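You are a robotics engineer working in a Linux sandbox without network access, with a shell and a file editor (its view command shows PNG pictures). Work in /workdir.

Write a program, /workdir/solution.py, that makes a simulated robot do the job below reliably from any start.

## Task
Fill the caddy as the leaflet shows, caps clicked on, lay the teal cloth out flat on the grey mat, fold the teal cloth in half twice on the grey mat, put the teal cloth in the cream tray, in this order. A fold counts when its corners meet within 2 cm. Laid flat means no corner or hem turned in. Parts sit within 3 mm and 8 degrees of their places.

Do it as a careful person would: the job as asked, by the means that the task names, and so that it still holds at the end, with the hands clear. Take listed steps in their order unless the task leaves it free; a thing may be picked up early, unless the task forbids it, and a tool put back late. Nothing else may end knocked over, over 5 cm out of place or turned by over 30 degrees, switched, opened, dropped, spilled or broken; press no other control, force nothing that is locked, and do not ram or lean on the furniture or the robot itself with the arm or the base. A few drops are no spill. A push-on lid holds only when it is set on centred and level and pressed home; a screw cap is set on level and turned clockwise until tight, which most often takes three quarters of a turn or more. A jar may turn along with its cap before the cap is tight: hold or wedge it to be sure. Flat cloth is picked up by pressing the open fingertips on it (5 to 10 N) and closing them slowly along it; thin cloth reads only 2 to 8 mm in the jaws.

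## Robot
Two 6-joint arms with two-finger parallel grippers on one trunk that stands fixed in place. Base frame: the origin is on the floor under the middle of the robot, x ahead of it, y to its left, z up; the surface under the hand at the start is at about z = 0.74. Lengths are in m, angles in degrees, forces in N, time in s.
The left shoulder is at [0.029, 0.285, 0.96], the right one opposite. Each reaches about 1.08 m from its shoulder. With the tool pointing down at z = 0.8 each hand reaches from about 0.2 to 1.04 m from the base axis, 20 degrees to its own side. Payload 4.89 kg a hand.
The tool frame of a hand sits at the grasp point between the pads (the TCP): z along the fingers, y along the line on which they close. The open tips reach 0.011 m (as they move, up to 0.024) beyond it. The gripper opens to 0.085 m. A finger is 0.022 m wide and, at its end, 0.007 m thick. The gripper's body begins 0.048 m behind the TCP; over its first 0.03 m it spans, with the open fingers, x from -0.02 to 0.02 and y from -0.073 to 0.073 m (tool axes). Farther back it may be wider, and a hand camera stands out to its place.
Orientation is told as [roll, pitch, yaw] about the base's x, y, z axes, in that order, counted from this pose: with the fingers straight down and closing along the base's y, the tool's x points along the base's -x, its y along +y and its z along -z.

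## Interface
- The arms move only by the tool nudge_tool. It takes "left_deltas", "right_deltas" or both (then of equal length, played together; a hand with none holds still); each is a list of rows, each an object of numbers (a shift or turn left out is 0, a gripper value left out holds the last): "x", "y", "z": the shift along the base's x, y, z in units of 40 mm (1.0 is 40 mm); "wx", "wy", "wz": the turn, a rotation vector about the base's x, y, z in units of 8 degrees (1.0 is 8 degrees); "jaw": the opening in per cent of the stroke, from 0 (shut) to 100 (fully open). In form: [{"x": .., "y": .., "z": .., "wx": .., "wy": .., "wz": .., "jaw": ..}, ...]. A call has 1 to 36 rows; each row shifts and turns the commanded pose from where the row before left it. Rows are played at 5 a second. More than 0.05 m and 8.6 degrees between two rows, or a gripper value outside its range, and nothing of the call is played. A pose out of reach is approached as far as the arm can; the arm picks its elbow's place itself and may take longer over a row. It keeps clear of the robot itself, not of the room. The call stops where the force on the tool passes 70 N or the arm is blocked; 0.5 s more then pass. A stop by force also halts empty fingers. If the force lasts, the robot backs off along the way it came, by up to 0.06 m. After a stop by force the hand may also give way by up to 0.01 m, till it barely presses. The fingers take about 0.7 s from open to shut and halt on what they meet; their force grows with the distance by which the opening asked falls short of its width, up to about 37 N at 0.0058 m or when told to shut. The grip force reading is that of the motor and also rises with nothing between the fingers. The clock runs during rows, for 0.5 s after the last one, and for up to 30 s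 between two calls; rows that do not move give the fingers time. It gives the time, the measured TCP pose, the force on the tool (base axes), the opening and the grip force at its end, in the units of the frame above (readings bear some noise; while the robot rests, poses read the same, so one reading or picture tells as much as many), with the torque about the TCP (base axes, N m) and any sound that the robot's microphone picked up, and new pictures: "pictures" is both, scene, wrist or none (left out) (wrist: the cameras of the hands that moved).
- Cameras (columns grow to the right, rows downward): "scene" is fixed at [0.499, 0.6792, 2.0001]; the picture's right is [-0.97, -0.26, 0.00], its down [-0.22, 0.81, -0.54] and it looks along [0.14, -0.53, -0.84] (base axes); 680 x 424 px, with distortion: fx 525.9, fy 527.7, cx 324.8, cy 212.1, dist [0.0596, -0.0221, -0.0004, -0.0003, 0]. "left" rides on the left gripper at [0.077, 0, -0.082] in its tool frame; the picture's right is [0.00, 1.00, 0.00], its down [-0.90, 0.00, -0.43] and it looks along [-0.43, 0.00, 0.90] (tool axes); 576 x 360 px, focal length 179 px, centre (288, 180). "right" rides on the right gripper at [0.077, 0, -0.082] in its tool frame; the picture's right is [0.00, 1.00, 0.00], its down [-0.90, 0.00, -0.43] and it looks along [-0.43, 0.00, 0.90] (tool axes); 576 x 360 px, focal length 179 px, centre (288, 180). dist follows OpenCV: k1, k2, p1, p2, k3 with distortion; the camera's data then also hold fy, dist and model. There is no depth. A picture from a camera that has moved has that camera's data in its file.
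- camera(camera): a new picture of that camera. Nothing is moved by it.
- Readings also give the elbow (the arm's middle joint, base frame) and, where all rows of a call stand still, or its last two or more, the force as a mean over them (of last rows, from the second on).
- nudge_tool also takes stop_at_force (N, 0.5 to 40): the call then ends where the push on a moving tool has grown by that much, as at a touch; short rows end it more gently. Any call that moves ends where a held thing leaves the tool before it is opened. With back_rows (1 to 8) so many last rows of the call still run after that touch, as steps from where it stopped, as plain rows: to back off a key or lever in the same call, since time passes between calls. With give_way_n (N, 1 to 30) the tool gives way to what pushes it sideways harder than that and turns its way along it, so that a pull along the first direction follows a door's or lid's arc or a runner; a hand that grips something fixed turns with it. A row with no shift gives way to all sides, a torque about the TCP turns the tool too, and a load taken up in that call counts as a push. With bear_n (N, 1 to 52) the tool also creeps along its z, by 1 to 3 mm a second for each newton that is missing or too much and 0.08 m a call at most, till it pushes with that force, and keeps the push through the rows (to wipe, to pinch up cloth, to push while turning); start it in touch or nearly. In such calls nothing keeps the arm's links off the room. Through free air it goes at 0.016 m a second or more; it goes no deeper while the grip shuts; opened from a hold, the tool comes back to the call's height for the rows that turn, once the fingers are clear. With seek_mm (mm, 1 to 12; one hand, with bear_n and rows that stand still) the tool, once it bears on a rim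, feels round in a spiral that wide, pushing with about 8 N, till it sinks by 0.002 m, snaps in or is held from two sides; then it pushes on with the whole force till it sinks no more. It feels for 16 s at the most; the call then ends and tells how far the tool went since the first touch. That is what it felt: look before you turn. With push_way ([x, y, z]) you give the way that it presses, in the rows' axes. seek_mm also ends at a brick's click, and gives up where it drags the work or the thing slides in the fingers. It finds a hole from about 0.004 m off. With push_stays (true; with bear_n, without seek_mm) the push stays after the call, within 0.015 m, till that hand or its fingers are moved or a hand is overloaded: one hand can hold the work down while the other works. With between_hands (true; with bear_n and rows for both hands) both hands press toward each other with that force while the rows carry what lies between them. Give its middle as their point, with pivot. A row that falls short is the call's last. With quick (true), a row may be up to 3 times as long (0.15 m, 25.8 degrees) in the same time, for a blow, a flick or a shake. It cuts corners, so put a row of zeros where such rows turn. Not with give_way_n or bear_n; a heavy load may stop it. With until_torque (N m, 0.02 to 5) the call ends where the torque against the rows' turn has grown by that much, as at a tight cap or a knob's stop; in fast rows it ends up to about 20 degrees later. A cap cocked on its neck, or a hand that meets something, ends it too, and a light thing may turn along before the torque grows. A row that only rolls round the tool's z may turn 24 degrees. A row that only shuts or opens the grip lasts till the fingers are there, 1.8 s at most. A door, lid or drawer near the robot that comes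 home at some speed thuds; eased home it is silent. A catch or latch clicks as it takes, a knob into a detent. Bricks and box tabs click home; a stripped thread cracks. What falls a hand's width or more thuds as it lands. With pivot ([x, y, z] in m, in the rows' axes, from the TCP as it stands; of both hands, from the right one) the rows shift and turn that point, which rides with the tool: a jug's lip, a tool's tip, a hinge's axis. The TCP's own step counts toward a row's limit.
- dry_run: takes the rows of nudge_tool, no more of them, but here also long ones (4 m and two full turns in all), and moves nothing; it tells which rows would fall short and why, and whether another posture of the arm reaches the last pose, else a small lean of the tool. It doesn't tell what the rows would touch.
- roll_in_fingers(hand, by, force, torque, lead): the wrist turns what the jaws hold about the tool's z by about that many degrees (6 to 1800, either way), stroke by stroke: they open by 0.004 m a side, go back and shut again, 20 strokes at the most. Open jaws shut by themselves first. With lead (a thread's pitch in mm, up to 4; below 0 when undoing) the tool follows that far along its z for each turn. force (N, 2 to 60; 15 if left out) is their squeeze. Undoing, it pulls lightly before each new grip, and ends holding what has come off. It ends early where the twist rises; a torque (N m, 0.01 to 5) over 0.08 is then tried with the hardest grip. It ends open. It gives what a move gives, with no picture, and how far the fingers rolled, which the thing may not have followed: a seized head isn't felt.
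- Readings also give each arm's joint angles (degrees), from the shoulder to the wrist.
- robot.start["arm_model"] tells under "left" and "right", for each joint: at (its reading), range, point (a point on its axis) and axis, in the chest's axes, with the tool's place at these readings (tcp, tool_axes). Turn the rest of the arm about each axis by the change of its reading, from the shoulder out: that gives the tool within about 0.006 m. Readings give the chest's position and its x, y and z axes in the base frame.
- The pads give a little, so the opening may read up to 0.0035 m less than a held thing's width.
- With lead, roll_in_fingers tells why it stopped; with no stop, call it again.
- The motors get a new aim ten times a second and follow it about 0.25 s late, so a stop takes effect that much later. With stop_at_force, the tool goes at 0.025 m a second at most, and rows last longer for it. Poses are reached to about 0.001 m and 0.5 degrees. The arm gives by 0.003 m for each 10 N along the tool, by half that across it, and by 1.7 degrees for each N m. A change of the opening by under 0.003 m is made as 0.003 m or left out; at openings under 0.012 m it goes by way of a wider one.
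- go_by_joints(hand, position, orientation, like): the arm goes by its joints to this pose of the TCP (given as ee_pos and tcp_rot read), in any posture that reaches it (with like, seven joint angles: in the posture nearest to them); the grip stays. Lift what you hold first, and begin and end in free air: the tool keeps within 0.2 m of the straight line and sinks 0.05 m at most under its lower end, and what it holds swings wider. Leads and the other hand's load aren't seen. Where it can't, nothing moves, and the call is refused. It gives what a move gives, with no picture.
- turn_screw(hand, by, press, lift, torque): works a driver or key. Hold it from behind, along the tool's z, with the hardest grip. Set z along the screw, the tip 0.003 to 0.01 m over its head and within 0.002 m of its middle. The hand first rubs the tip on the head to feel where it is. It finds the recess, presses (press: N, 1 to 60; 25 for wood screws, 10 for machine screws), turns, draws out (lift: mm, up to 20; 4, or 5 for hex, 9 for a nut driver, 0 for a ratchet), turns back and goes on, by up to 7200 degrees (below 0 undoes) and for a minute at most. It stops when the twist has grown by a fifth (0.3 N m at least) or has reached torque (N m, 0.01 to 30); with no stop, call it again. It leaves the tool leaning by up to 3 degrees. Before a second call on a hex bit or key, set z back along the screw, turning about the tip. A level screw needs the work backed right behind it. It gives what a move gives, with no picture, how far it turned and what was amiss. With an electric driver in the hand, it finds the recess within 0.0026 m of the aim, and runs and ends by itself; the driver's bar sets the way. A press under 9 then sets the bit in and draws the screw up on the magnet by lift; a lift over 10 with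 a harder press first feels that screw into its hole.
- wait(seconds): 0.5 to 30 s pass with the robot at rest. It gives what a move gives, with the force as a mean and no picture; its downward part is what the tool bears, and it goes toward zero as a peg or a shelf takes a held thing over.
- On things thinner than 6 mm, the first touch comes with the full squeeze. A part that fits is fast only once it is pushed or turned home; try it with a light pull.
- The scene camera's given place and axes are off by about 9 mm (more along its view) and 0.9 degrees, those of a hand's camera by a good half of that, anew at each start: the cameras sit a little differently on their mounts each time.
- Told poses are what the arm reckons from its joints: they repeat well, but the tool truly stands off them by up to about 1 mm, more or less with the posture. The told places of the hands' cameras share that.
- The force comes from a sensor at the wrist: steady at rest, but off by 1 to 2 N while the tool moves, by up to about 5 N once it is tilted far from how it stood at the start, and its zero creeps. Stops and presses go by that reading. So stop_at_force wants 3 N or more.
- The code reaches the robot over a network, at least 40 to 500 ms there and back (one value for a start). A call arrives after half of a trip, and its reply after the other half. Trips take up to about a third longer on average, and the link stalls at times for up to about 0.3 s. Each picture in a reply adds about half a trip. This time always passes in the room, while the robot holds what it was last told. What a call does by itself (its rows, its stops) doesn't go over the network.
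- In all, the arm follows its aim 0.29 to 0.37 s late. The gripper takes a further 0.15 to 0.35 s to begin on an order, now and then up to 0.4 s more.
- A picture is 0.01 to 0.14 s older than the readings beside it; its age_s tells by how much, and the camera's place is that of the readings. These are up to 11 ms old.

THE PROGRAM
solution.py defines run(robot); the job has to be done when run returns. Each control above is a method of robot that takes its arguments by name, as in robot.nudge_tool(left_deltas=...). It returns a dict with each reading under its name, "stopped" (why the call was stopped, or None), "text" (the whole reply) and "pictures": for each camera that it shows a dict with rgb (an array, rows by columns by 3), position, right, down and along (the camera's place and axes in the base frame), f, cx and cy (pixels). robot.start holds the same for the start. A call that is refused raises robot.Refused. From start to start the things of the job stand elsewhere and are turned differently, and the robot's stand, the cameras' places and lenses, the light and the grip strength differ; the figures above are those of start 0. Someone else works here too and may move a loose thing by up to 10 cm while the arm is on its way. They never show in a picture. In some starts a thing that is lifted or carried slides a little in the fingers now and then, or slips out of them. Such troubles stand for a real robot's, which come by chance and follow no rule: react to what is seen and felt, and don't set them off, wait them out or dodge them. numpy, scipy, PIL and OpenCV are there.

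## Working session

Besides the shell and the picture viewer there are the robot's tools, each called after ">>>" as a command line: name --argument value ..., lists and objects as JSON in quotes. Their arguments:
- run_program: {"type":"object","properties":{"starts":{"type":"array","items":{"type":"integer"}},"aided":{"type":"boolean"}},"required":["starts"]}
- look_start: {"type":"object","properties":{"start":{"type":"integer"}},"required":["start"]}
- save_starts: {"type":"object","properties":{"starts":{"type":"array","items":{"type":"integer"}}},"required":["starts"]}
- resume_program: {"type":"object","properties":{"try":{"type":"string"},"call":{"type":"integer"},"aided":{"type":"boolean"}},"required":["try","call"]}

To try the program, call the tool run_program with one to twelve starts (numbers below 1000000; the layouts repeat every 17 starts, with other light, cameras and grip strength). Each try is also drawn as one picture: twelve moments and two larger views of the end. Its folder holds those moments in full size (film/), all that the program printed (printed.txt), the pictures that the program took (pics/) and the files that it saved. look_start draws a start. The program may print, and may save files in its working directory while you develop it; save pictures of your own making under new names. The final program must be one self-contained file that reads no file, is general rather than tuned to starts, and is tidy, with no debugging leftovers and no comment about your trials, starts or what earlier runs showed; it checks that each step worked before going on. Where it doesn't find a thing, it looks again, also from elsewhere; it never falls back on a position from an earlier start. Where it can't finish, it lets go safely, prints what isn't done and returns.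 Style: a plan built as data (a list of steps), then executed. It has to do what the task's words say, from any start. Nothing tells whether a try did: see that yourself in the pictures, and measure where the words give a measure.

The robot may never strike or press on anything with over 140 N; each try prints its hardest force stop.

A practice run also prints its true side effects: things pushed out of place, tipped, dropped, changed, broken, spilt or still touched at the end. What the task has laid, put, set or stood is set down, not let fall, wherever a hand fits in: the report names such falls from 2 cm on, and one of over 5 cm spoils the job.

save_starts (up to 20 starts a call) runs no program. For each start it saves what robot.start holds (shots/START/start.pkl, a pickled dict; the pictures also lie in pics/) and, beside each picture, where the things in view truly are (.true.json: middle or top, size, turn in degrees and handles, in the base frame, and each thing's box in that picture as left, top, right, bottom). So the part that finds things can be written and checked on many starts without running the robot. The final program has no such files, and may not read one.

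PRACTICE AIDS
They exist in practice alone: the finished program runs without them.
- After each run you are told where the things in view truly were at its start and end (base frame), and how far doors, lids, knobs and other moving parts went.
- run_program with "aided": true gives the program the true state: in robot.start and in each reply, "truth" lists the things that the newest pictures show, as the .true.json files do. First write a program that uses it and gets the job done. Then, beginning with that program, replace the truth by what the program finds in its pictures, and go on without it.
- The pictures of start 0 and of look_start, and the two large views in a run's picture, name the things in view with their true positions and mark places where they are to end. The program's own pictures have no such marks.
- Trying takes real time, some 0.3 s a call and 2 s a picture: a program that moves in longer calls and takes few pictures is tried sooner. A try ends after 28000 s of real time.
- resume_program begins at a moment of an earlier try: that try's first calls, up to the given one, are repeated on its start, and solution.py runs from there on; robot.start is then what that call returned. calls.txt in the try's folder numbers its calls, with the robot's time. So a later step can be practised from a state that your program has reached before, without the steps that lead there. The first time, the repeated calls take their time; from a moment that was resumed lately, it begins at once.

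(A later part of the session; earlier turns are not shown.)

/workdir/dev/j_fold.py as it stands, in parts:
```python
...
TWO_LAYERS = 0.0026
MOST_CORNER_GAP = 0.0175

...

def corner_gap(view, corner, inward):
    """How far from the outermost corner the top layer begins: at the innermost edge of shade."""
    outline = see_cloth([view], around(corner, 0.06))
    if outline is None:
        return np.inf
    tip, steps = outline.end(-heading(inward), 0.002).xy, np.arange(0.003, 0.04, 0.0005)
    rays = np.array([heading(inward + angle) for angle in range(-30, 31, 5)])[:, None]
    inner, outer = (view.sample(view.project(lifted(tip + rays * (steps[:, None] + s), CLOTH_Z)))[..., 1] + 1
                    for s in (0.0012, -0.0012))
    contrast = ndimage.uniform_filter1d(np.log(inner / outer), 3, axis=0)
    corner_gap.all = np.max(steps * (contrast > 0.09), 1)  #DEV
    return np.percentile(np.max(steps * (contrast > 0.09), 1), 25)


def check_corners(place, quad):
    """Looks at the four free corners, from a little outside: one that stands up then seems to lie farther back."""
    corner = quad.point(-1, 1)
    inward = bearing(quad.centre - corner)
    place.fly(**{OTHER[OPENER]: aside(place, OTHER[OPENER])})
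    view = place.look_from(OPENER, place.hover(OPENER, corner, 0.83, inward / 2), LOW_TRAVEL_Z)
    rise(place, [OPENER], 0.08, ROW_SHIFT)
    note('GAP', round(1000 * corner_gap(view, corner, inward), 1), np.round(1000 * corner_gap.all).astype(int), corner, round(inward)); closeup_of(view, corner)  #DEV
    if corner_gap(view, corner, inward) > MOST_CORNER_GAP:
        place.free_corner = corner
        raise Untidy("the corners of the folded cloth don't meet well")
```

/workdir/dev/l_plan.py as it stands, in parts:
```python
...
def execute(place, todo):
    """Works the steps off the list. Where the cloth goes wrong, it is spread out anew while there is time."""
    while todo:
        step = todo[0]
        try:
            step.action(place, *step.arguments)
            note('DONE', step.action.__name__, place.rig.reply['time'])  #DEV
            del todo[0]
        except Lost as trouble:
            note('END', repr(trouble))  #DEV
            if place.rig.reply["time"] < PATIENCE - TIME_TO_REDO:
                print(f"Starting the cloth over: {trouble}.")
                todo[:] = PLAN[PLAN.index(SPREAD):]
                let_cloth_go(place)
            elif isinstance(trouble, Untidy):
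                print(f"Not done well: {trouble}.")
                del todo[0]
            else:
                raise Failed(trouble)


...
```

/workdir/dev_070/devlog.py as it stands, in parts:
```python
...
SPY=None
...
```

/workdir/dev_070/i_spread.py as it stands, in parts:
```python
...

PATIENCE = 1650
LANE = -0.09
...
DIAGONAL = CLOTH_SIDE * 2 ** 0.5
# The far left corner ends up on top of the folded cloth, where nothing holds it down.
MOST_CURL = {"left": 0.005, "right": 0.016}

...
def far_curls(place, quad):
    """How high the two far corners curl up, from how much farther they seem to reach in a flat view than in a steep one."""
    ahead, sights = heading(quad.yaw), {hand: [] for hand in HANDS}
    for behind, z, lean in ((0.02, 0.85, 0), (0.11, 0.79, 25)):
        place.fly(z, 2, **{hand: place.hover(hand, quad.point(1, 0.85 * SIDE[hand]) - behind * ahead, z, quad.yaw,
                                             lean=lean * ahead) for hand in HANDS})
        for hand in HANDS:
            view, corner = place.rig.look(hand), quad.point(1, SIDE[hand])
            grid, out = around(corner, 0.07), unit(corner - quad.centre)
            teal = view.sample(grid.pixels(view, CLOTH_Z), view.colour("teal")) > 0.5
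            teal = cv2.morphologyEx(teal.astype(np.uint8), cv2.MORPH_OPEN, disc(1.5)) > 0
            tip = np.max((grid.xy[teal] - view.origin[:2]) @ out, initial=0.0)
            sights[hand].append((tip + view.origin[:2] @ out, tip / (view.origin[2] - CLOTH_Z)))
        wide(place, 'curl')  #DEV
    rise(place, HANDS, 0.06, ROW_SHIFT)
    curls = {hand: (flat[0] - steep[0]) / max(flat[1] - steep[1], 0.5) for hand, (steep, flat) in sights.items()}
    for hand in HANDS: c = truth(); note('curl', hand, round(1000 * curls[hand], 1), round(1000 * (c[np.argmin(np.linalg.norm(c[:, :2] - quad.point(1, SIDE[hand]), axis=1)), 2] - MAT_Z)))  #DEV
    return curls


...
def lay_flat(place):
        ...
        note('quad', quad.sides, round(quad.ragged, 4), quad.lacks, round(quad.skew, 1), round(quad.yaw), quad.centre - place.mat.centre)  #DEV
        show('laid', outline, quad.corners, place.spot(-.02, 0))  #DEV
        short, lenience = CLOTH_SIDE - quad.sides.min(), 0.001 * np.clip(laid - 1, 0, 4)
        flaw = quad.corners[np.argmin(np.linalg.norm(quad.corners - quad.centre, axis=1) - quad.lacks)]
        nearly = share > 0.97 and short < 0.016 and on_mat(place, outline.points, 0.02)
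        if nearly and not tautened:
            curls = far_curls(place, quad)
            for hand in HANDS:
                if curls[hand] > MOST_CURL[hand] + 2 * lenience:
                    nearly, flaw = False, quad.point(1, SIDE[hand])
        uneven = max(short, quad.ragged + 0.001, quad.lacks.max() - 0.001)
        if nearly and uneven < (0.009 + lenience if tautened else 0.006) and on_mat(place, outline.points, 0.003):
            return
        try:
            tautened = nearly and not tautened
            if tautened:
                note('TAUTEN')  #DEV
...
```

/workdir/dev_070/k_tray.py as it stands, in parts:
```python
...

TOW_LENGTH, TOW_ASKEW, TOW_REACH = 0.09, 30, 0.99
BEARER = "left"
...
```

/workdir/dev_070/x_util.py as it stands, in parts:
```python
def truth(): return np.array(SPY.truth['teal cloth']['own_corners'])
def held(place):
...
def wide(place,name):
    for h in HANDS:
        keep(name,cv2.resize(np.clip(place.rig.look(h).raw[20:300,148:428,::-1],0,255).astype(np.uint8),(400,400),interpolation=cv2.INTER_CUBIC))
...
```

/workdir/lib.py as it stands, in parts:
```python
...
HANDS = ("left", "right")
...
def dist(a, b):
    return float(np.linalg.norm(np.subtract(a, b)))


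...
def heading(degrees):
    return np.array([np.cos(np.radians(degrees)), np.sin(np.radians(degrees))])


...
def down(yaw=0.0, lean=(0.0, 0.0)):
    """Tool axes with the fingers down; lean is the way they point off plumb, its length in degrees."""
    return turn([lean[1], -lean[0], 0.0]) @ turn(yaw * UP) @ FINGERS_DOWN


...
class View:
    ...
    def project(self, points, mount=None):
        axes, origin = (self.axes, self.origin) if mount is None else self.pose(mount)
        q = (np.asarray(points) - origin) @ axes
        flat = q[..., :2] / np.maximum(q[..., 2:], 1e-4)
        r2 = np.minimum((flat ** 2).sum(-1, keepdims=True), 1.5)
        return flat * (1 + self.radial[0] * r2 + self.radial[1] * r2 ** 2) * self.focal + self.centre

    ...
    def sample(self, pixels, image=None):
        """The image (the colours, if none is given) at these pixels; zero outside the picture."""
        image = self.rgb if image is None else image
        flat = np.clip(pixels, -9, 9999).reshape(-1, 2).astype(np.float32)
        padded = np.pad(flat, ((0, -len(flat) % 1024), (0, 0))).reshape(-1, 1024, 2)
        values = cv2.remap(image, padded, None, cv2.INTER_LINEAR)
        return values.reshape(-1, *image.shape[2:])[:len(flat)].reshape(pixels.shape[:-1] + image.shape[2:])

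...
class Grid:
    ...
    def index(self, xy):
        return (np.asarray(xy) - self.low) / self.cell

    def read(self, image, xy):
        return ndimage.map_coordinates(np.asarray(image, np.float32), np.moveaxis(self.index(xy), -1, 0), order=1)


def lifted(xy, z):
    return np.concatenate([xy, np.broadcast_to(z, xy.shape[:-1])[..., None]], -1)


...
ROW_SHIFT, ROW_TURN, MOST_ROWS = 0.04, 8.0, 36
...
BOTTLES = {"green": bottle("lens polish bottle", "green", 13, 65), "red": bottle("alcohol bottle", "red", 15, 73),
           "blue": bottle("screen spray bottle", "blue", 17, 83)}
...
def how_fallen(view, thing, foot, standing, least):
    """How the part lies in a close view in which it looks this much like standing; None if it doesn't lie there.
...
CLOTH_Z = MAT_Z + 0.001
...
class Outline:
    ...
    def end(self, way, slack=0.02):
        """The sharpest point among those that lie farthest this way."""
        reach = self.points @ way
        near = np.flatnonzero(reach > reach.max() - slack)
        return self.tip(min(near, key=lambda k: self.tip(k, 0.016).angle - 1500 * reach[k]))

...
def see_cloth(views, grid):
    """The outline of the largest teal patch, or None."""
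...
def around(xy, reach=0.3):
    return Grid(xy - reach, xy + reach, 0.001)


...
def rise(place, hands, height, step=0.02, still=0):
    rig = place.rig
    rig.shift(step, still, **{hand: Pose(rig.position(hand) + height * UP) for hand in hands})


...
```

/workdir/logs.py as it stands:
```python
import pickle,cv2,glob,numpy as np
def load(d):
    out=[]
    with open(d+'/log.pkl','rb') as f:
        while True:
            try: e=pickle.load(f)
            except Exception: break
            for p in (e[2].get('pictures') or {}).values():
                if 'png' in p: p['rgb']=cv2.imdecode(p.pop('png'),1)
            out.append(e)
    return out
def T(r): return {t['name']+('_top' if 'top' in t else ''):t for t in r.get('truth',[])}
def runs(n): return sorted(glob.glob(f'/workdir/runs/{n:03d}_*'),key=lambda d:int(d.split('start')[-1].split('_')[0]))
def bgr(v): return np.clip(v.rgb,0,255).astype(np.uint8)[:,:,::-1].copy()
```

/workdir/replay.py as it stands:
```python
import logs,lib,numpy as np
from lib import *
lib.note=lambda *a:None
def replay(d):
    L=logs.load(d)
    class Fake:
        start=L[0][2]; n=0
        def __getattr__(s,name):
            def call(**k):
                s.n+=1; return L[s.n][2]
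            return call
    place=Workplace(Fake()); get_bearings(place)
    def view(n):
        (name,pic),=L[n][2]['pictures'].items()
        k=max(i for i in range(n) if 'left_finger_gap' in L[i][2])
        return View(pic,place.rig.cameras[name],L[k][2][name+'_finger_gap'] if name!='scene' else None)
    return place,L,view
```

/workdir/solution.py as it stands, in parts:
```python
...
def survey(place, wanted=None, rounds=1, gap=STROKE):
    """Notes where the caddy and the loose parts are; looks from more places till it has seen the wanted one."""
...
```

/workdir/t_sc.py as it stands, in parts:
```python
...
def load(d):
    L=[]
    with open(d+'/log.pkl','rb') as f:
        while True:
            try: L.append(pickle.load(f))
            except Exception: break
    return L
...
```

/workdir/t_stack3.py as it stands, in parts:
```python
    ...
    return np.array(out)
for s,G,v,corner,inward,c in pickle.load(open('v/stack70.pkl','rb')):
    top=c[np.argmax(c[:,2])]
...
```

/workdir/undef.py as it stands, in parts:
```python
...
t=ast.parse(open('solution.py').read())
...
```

```bash
cd /workdir; python3 - <<'E'
def sub(f,a,b):
    s=open(f).read(); assert s.count(a)==1,(f,a,s.count(a)); open(f,'w').write(s.replace(a,b))
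f='dev/i_spread.py'
sub(f,'PATIENCE = 1650','PATIENCE = 2000')
sub(f,'''# The far left corner ends up on top of the folded cloth, where nothing holds it down.
MOST_CURL = {"left": 0.005, "right": 0.016}''','''# The far corners end up on top of the folded cloth, where a curl stands up, and below it, where one gets tucked in.
MOST_CURL = 0.0057''')
sub(f,'MOST_CURL[hand] + 2 * lenience','MOST_CURL + 0.001 * max(laid - 3, 0)')
sub(f,'''        wide(place, 'curl')  #DEV
    rise(place, HANDS, 0.06, ROW_SHIFT)''','''    rise(place, HANDS, 0.078, ROW_SHIFT)''')
s=open('dev/j_fold.py').read()
a=s.index('def corner_gap'); b=s.index('def check_corners')
s=s[:a]+'''def corner_gap(view, corner, inward):
    """How far from the outermost corner the top layer begins: at the innermost edge of shade along each of its hems."""
    outline = see_cloth([view], around(corner, 0.06))
    if outline is None:
        return np.inf
    tip, steps, gaps = outline.end(-heading(inward), 0.002).xy, np.arange(0.0, 0.035, 0.0005), []
    for side in (45, -45):
        feet = tip + np.arange(0.012, 0.032, 0.001)[:, None, None] * heading(inward - side)
        inner, outer = (view.sample(view.project(lifted(feet + (steps[:, None] + s) * heading(inward + side), CLOTH_Z)))
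                        for s in (0.0012, -0.0012))
        contrast = ndimage.uniform_filter1d(np.log((inner[..., 1] + 1) / (outer[..., 1] + 1)), 7, axis=0)
        grain = np.abs(contrast[:, -14:]).mean()
        gaps.append(np.median(np.max(steps * (contrast > max(0.05, 3.5 * grain)), 1)))
    corner_gap.all = np.array(gaps)  #DEV
    return np.hypot(*gaps)


'''+s[b:]
s=s.replace('MOST_CORNER_GAP = 0.0175','MOST_CORNER_GAP = 0.0157')
open('dev/j_fold.py','w').write(s)
sub('dev/k_tray.py','0.09, 30, 0.99','0.09, 30, 1.0')
sub('dev/l_plan.py','''            del todo[0]
        except Lost''','''            print(f"Done: {step.name}.")
            del todo[0]
        except Lost''')
sub('dev/x_util.py',"def truth(): return np.array(SPY.truth['teal cloth']['own_corners'])","def truth(): return np.array(SPY.truth['teal cloth']['own_corners']) if 'teal cloth' in SPY.truth else np.zeros((4,3))")
E
cat > final.sh <<'E'
#!/bin/bash
cd /workdir; cat dev/[a-m]_*.py | grep -v '#DEV$' | python3 -c "
import sys,re
s=re.sub(r'\n{4,}','\n\n\n',sys.stdin.read()).rstrip()+'\n'
open('final.py','w').write(s)"
python3 -m py_compile final.py && wc final.py && awk 'length>130{print FILENAME": "FNR" "length}' final.py
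E
chmod +x final.sh; ./final.sh; ./mk.sh dev/x_util.py; python3 undef.py; cat undef.py; python3 - <<'E'
import pickle
from replay import *
print([(s,round(1000*corner_gap(v,corner,inward)),round(1000*max(dist(a,b) for a in c for b in c))) for s,G,v,corner,inward,c in pickle.load(open('v/stack70.pkl','rb'))])
place,L,view=replay('runs/072_start21')
print(how_fallen(view(74),BOTTLES['blue'],np.array([.823,-.12,.742]),.5,.62))
E
cat t_m1.py; nproc
```

```text
  2252  13747 111302 final.py
undefined {'opener'}
import ast,builtins,sys
t=ast.parse(open('solution.py').read())
names={n.id for n in ast.walk(t) if isinstance(n,ast.Name) and isinstance(n.ctx,ast.Load)}
defs={n.id for n in ast.walk(t) if isinstance(n,ast.Name) and not isinstance(n.ctx,ast.Load)}|{n.name for n in ast.walk(t) if isinstance(n,(ast.FunctionDef,ast.ClassDef,ast.ExceptHandler))}|{a.arg for n in ast.walk(t) if isinstance(n,ast.arguments) for a in n.args+n.kwonlyargs+[x for x in (n.vararg,n.kwarg) if x]}|{(a.asname or a.name) for n in ast.walk(t) if isinstance(n,(ast.Import,ast.ImportFrom)) for a in n.names}
print('undefined',names-defs-set(dir(builtins)))
if len(sys.argv)>1: print('unused',defs-names-{n.attr for n in ast.walk(t) if isinstance(n,ast.Attribute)})
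[('125', 6, 13), ('125', 6, 11), ('125', 6, 18), ('125', 5, 15), ('128', 16, 17), ('128', 6, 16), ('129', 5, 18), ('129', 2, 18), ('129', 11, 13), ('129', 9, 13), ('130', 12, 17), ('130', 9, 14), ('130', 8, 17), ('131', 8, 13), ('131', 8, 15), ('131', 14, 16), ('131', 12, 17), ('134', 13, 23), ('134', 14, 20), ('134', 5, 20), ('134', 3, 17), ('135', 4, 9), ('135', 3, 12), ('136', 10, 12), ('136', 10, 18), ('136', 10, 22), ('137', 9, 38), ('137', 0, 38), ('138', 2, 20), ('138', 16, 19), ('138', 7, 15), ('138', 5, 8), ('139', 4, 16), ('139', 3, 18), ('139', 12, 17), ('139', 5, 18)]
Fallen(middle=array([ 0.826, -0.134,  0.759]), angle=np.float64(285.0))
m.pics=[209,210]; o,q=folded_twice(place)
T(check_corners,[213],q)
T(put_in_tray,[218,220,222,223])
T(check_tray,[218,220,244,246]); 
m.pics=[244]; o=look_at_cloth(place,'left',place.tray.centre); print(off_tray(place,o.points).min())
T(take_from_tray,[244],o,0)
T(lay_out,[244],o,None,0)
T(unpinch,[244],.046)
place.free_corner=q.point(-1,1); m.pics=[209,210]; o,q=folded_twice(place); T(take_heap,[209],o,0)
place.hold=Hold(place.rig,CAPS['red'],0,at(place.spot(0,-.4),.74)); place.rig.set_gap(right=.024,left=.08); T(withdraw,[244])
2
```

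```bash
cd /workdir; cat > t_stack3.py <<'E'
import pickle
from replay import *
def g2(view, corner, inward, thr, k, lo, hi, sm):
    outline = see_cloth([view], around(corner, 0.06))
    tip, steps = outline.end(-heading(inward), 0.002).xy, np.arange(0.0, 0.032, 0.0005)
    out=[]
    for side in (45,-45):
        way, hem = heading(inward+side), heading(inward-side)
        bases = tip + np.arange(lo, hi, 0.001)[:, None, None] * hem
        inner, outer = (view.sample(view.project(lifted(bases + way * (steps[:, None] + s), CLOTH_Z)))[..., 1] + 1 for s in (0.0012, -0.0012))
        contrast = ndimage.uniform_filter1d(np.log(inner / outer), sm, axis=0)
        noise=np.median(np.abs(contrast))
        out.append(np.median(np.max(steps * (contrast > max(thr,k*noise)), 1)))
    return '%2d,%2d'%tuple(np.round(np.array(out)*1000))
for s,G,v,corner,inward,c in pickle.load(open('v/stack70.pkl','rb')):
    top=c[np.argmax(c[:,2])]
    print(s,'%4.1f'%G,round(1000*max(dist(a,b) for a in c for b in c)),'%2d'%round(1000*max(dist(top,b) for b in c)),' | '.join(g2(v,corner,inward,*p) for p in ((.05,0,.012,.032,7),(.04,3,.012,.032,7),(.05,0,.016,.034,9),(.04,0,.016,.034,11),(.06,0,.016,.034,9))))
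E
python3 t_stack3.py; python3 t_mock.py t_m1.py 2>&1 | grep -v "^TRUE\|^ERR" | cut -c1-150 | tail -22
```

```text
125  5.5 13 13  1, 6 |  2, 6 |  1, 6 |  1, 6 |  1, 6
125  3.5 11 10  0, 6 |  0, 6 |  0, 6 |  0, 6 |  0, 5
125  8.5 18 18  6, 0 |  7, 0 |  6, 0 |  6, 0 |  6, 0
125  4.5 15 13  2, 5 |  2, 5 |  1, 5 |  1, 5 |  1, 5
128 12.0 17 17  9,13 |  6,13 |  6, 4 |  9, 8 |  5, 4
128 11.5 16 16  4, 6 |  4, 5 |  4, 3 | 20,25 |  4, 3
129  4.0 18 18 27, 5 |  2, 5 |  2, 3 | 27, 5 |  2, 3
129  3.0 18 18  2, 0 |  2, 7 |  2, 0 |  5, 0 |  1, 0
129 10.0 13 13 16, 8 |  8, 8 | 24, 8 | 25, 8 |  8, 8
129  9.5 13 13 23, 9 | 23, 9 | 23, 9 | 24,10 |  2, 8
130 18.5 17 17  2,17 | 18,12 |  0,17 |  2,18 |  0,17
130 12.0 14 10  7, 8 |  6, 8 |  5, 8 |  7, 8 |  5, 8
130  5.5 17 12  8, 4 |  8, 5 |  7, 5 |  9, 5 |  7, 4
131  9.5 13 11  5, 7 |  5, 7 |  4, 7 |  5, 7 |  4, 7
131  9.0 15 11  3, 7 |  3, 7 |  3, 7 |  3, 7 |  2, 7
131 14.5 16 16  0,14 |  0,14 |  0,14 |  0,14 |  0,14
131 16.5 17 17  0,12 |  0,12 |  0,12 |  0,12 |  0,12
134 10.0 23 23 16, 8 |  9, 8 | 14, 8 | 15, 8 | 10, 8
134 15.5 20 16 14, 0 | 13, 0 | 13, 0 | 14, 0 | 13, 0
134  6.0 20 16  5, 2 |  5, 2 |  4, 2 |  5, 2 |  3, 2
134  3.0 17 16  3, 0 |  3, 0 |  2, 0 |  2, 0 |  2, 0
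135  4.5 9  9  1, 4 |  2, 4 |  1, 4 |  1, 4 |  1, 4
135  4.0 12 10  2, 1 | 20, 2 | 12, 1 | 23, 2 |  2, 1
136  0.0 12  9  4,10 |  4,10 |  3,10 | 30,10 |  3,10
136  0.0 18 11  2,10 |  2,10 |  2,10 |  3,10 |  2,10
136 10.0 22 15  0,10 |  0,10 |  0,10 |  0,10 |  0,10
137  8.5 38 33  8, 5 |  7, 5 |  9, 5 | 12, 5 |  8, 5
137  3.5 38 38  0, 3 |  0,24 |  0, 2 |  0, 5 |  0, 0
138  0.0 20 12  8, 2 | 26, 2 |  7, 2 |  7, 2 |  6, 2
138  0.0 19 17 16, 0 | 16, 0 | 16, 0 | 16, 0 | 16, 0
138  0.0 15 13  2, 7 | 24, 7 |  2, 7 | 21, 7 |  0, 7
138  8.0 8  6  2, 5 |  2, 5 |  1, 5 |  2, 5 |  1, 5
139 10.0 16 16  5, 4 |  6, 4 |  5, 4 |  5, 4 |  5, 4
139  4.5 18 18  4, 0 |  4, 0 |  4, 0 | 17, 0 |  3, 0
139  0.0 17 12  7,10 |  7,10 |  7,10 |  8,10 |  7,10
139  7.0 18 18  5, 0 |  5, 0 |  5, 0 |  5, 0 |  5, 0
[(197, 'left'), (198, 'right'), (202, 'left'), (203, 'right'), (209, 'left'), (210, 'right'), (213, 'left'), (215, 'left'), (218, 'left'), (220, 'left
quad [0.15751977 0.15038966 0.15209765 0.14884294] 0.002 [0.0066954  0.0049182  0.00641928 0.01200699] 0.4 0 [-0.01764524  0.00164252]
GAP 6.3 [1 6] [0.38736508 0.09212866] -43
check_corners -> None
tray Square(centre=array([0.64820794, 0.338286  ]), yaw=np.float64(-18.0)) 0.75 [0.646, 0.337, 0.751]
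quad [0.15728223 0.15056866 0.15254036 0.14800797] 0.0023 [0.00666004 0.00490396 0.00652558 0.01059656] 0.8 1 [-0.01765928  0.00187511]
gaps {'left': (0.003, 0.1)}
put_in_tray -> None
tray Square(centre=array([0.64820794, 0.338286  ]), yaw=np.float64(-18.0)) 0.75 [0.646, 0.337, 0.751]
intray [0.15127109 0.15007858 0.15264824 0.14774891] 0.0025 -0.0182 at [-0.00034866  0.00446293] -3
GAP 6.5 [0 7] [0.55266826 0.30024395] 24
check_tray -> None
-0.03879033106537404
gaps {'left': (0.003, 0.1)}
take_from_tray -> None
gaps {'left': (0.003, 0.1)}
lay_out Lost("the cloth isn't where it was laid")
unpinch -> None
quad [0.15751977 0.15038966 0.15209765 0.14884294] 0.002 [0.0066954  0.0049182  0.00641928 0.01200699] 0.4 0 [-0.01764524  0.00164252]
gaps {'left': (0.003, 0.1)}
take_heap -> left
withdraw -> None
```

```bash
cd /workdir; python3 - <<'E'
def sub(f,a,b):
    s=open(f).read(); assert s.count(a)==1,(f,a,s.count(a)); open(f,'w').write(s.replace(a,b))
f='dev/j_fold.py'
sub(f,'np.arange(0.0, 0.035, 0.0005), []','np.arange(0.0, 0.032, 0.0005), []')
sub(f,'np.arange(0.012, 0.032, 0.001)[:, None, None]','np.arange(0.016, 0.034, 0.001)[:, None, None]')
sub(f,'''(outer[..., 1] + 1)), 7, axis=0)
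        grain = np.abs(contrast[:, -14:]).mean()
        gaps.append(np.median(np.max(steps * (contrast > max(0.05, 3.5 * grain)), 1)))''','''(outer[..., 1] + 1)), 9, axis=0)
        gaps.append(np.median(np.max(steps * (contrast > 0.06), 1)))''')
E
./final.sh; ./mk.sh dev/x_util.py; cp solution.py /tmp/sol_a.py; python3 undef.py; python3 - <<'E'
import pickle
from replay import *
print([(s,round(1000*corner_gap(v,corner,inward))) for s,G,v,corner,inward,c in pickle.load(open('v/stack70.pkl','rb'))])
# the survey with the new note_part, on recorded views
lib.note=lambda *a:None
for run,ns in (('072_start32',(40,42,44,46,48,50,52,54,56,58,60,62)),('072_start21',(40,42,44,46,48,50,52,54,56,58,60,62)),('072_start26',(53,55,57,59)),('072_start33',(40,42,44,46))):
    place,L,view=replay('runs/'+run)
    import itertools
    it=iter([view(n) for n in (17,19,21,23)]); place.look_from=lambda *a,**k: next(it)
    try: survey(place)
    except Exception as e: print('first',repr(e)); continue
    print(run,len(place.standing),len(place.lying))
    it=iter([view(n) for n in ns])
    try: survey(place,None,3 if len(ns)>4 else 1)
    except Exception as e: print(repr(e))
    print({t.name:p.round(3).tolist() for t,p in place.standing.items() if abs(p[2]-.74)>.001},len(place.standing),{t.name:p for t,p in place.lying.items()})
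E
```

```text
  2251  13740 111235 final.py
undefined {'opener'}
[('125', 6), ('125', 5), ('125', 6), ('125', 5), ('128', 6), ('128', 5), ('129', 4), ('129', 1), ('129', 11), ('129', 9), ('130', 17), ('130', 9), ('130', 8), ('131', 8), ('131', 7), ('131', 14), ('131', 12), ('134', 13), ('134', 13), ('134', 4), ('134', 2), ('135', 4), ('135', 2), ('136', 10), ('136', 10), ('136', 10), ('137', 9), ('137', 0), ('138', 6), ('138', 16), ('138', 7), ('138', 5), ('139', 6), ('139', 3), ('139', 12), ('139', 5)]
first NameError("name 'off' is not defined")
first NameError("name 'off' is not defined")
first NameError("name 'off' is not defined")
first NameError("name 'off' is not defined")
```

```bash
cd /workdir; python3 - <<'E'
from replay import *
lib.off=lambda *a:None
for run,ns in (('072_start32',(40,42,44,46,48,50,52,54,56,58,60,62)),('072_start21',(40,42,44,46,48,50,52,54,56,58,60,62)),('072_start26',(53,55,57,59)),('072_start33',(40,42,44,46))):
    place,L,view=replay('runs/'+run)
    it=iter([view(n) for n in (17,19,21,23)]); place.look_from=lambda *a,**k: next(it)
    try: survey(place)
    except Exception as e: print('first',repr(e)); continue
    print(run,len(place.standing),len(place.lying))
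    it=iter([view(n) for n in ns])
    try: survey(place,None,3 if len(ns)>4 else 1)
    except Exception as e: print(repr(e))
    print({t.name:p.round(3).tolist() for t,p in place.standing.items() if abs(p[2]-.74)>.001},len(place.standing),{t.name:p for t,p in place.lying.items()})
E
cat > solution.py <<'E'
import time
def run(robot):
    a=time.strftime('%H:%M:%S')
    for _ in range(4): robot.wait(seconds=2)
    print(a,time.strftime('%H:%M:%S'))
E
```

```text
072_start32 10 0
{'lens polish bottle': [0.743, -0.241, 0.744]} 10 {}
072_start21 10 0
{} 9 {'screen spray bottle': Fallen(middle=array([ 0.81742687, -0.38881892,  0.777     ]), angle=np.float64(97.5))}
072_start26 10 0
{} 9 {}
072_start33 10 0
{} 9 {'swab tube': Fallen(middle=array([ 0.58855749, -0.49677282,  0.754     ]), angle=np.float64(37.5))}
```

>>> run_program --starts '[0]' --aided true

```text
start 0: the program ran to its end; ended at 10 s after 4 calls; force stops 0; side effects: none; picture: runs/073_start0/film.png
truly, at the start (base frame, m): screen spray bottle middle [0.654, -0.381, 0.782], turned 124.0 degrees; alcohol bottle middle [0.73, -0.501, 0.777], turned -164.0 degrees; lens polish bottle middle [0.801, -0.609, 0.773], turned 133.0 degrees; swab tube middle [0.616, -0.477, 0.767], turned 176.0 degrees; air blower middle [0.594, -0.42, 0.781], turned 178.0 degrees; lens brush middle [0.623, -0.571, 0.775], turned 166.0 degrees; cleaning putty pot middle [0.713, -0.299, 0.761], turned -2.0 degrees; blue bottle cap middle [0.676, -0.571, 0.75], turned -111.0 degrees; red bottle cap middle [0.653, -0.274, 0.75], turned -124.0 degrees; green bottle cap middle [0.721, -0.375, 0.75], turned 146.0 degrees; teal cloth middle [0.644, 0.278, 0.756], its own corners [[0.587, 0.367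, 0.769], [0.637, 0.315, 0.741], [0.737, 0.243, 0.741], [0.649, 0.371, 0.741]], 27% lying open; grey mat top [0.783, -0.035, 0.742], turned -90.0 degrees; cream tray top [0.931, 0.306, 0.744], turned -95.0 degrees; cleaning caddy middle [0.866, -0.375, 0.75], turned -90.0 degrees; cream tray middle [0.931, 0.306, 0.751], turned -95.0 degrees
truly, at the end (base frame, m): screen spray bottle middle [0.654, -0.381, 0.782], turned 124.0 degrees; alcohol bottle middle [0.73, -0.501, 0.777], turned -164.0 degrees; lens polish bottle middle [0.801, -0.609, 0.773], turned 133.0 degrees; swab tube middle [0.616, -0.477, 0.767], turned 176.0 degrees; air blower middle [0.594, -0.42, 0.781], turned 178.0 degrees; lens brush middle [0.623, -0.571, 0.775], turned 166.0 degrees; cleaning putty pot middle [0.713, -0.299, 0.761], turned -2.0 degrees; blue bottle cap middle [0.676, -0.571, 0.75], turned -111.0 degrees; red bottle cap middle [0.653, -0.274, 0.75], turned -124.0 degrees; green bottle cap middle [0.721, -0.375, 0.75], turned 146.0 degrees; teal cloth middle [0.644, 0.278, 0.756], its own corners [[0.587, 0.367, 0.769], [0.637, 0.315, 0.741], [0.737, 0.243, 0.741], [0.649, 0.371, 0.741]], 27% lying open; grey mat top [0.783, -0.035, 0.742], turned -90.0 degrees; cream tray top [0.931, 0.306, 0.744], turned -95.0 degrees; cleaning caddy middle [0.866, -0.375, 0.75], turned -90.0 degrees; cream tray middle [0.931, 0.306, 0.751], turned -95.0 degrees
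17:57:19 17:57:35
```

>>> run_program --starts '[1]' --aided true

```text
start 1: the program ran to its end; ended at 11 s after 4 calls; force stops 0; side effects: none; picture: runs/074_start1/film.png
truly, at the start (base frame, m): screen spray bottle middle [0.72, -0.309, 0.782], turned -141.0 degrees; alcohol bottle middle [0.753, -0.386, 0.777], turned 63.0 degrees; lens polish bottle middle [0.852, -0.617, 0.773], turned -88.0 degrees; swab tube middle [0.757, -0.55, 0.767], turned -73.0 degrees; air blower middle [0.771, -0.476, 0.781], turned 168.0 degrees; lens brush middle [0.827, -0.538, 0.775], turned 104.0 degrees; cleaning putty pot middle [0.82, -0.338, 0.761], turned -85.0 degrees; blue bottle cap middle [0.784, -0.614, 0.75], turned -25.0 degrees; red bottle cap middle [0.69, -0.569, 0.75], turned -149.0 degrees; green bottle cap middle [0.668, -0.312, 0.75], turned 175.0 degrees; teal cloth middle [0.767, 0.227, 0.765], its own corners [[0.713, 0.309, 0.766], [0.773, 0.249, 0.741], [0.869, 0.161, 0.745], [0.732, 0.287, 0.782]], 20% lying open; grey mat top [0.883, -0.085, 0.742], turned -90.0 degrees; cream tray top [1.049, 0.277, 0.744], turned -102.0 degrees
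truly, at the end (base frame, m): screen spray bottle middle [0.72, -0.309, 0.782], turned -141.0 degrees; alcohol bottle middle [0.753, -0.386, 0.777], turned 63.0 degrees; lens polish bottle middle [0.852, -0.617, 0.773], turned -88.0 degrees; swab tube middle [0.757, -0.55, 0.767], turned -73.0 degrees; air blower middle [0.771, -0.476, 0.781], turned 168.0 degrees; lens brush middle [0.827, -0.538, 0.775], turned 104.0 degrees; cleaning putty pot middle [0.82, -0.338, 0.761], turned -85.0 degrees; blue bottle cap middle [0.784, -0.614, 0.75], turned -25.0 degrees; red bottle cap middle [0.69, -0.569, 0.75], turned -149.0 degrees; green bottle cap middle [0.668, -0.312, 0.75], turned 175.0 degrees; teal cloth middle [0.767, 0.227, 0.765], its own corners [[0.713, 0.309, 0.766], [0.773, 0.249, 0.741], [0.869, 0.161, 0.745], [0.732, 0.287, 0.782]], 20% lying open; grey mat top [0.883, -0.085, 0.742], turned -90.0 degrees; cream tray top [1.049, 0.277, 0.744], turned -102.0 degrees
17:58:28 17:58:41
```

```bash
cd /workdir; ./mk.sh dev/x_util.py; cp -r dev dev_075; ls runs shots | grep -oE "[0-9]+$" | sort -n | uniq | tail -8 | tr '\n' ' '; grep -c "" solution.py; tail -c 300 solution.py
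```

```text
130 131 134 135 136 137 138 139 2484
; return L[s.n][2]
            return call
    place=Workplace(Fake()); get_bearings(place)
    place.rig.robot=robot; place.rig.reply=robot.wait(seconds=0.5)
    return place
def cloth_truth(place,name='scene'):
    place.rig.look(name); t=SPY.truth['teal cloth']; return np.array(t['own_corners'])
```

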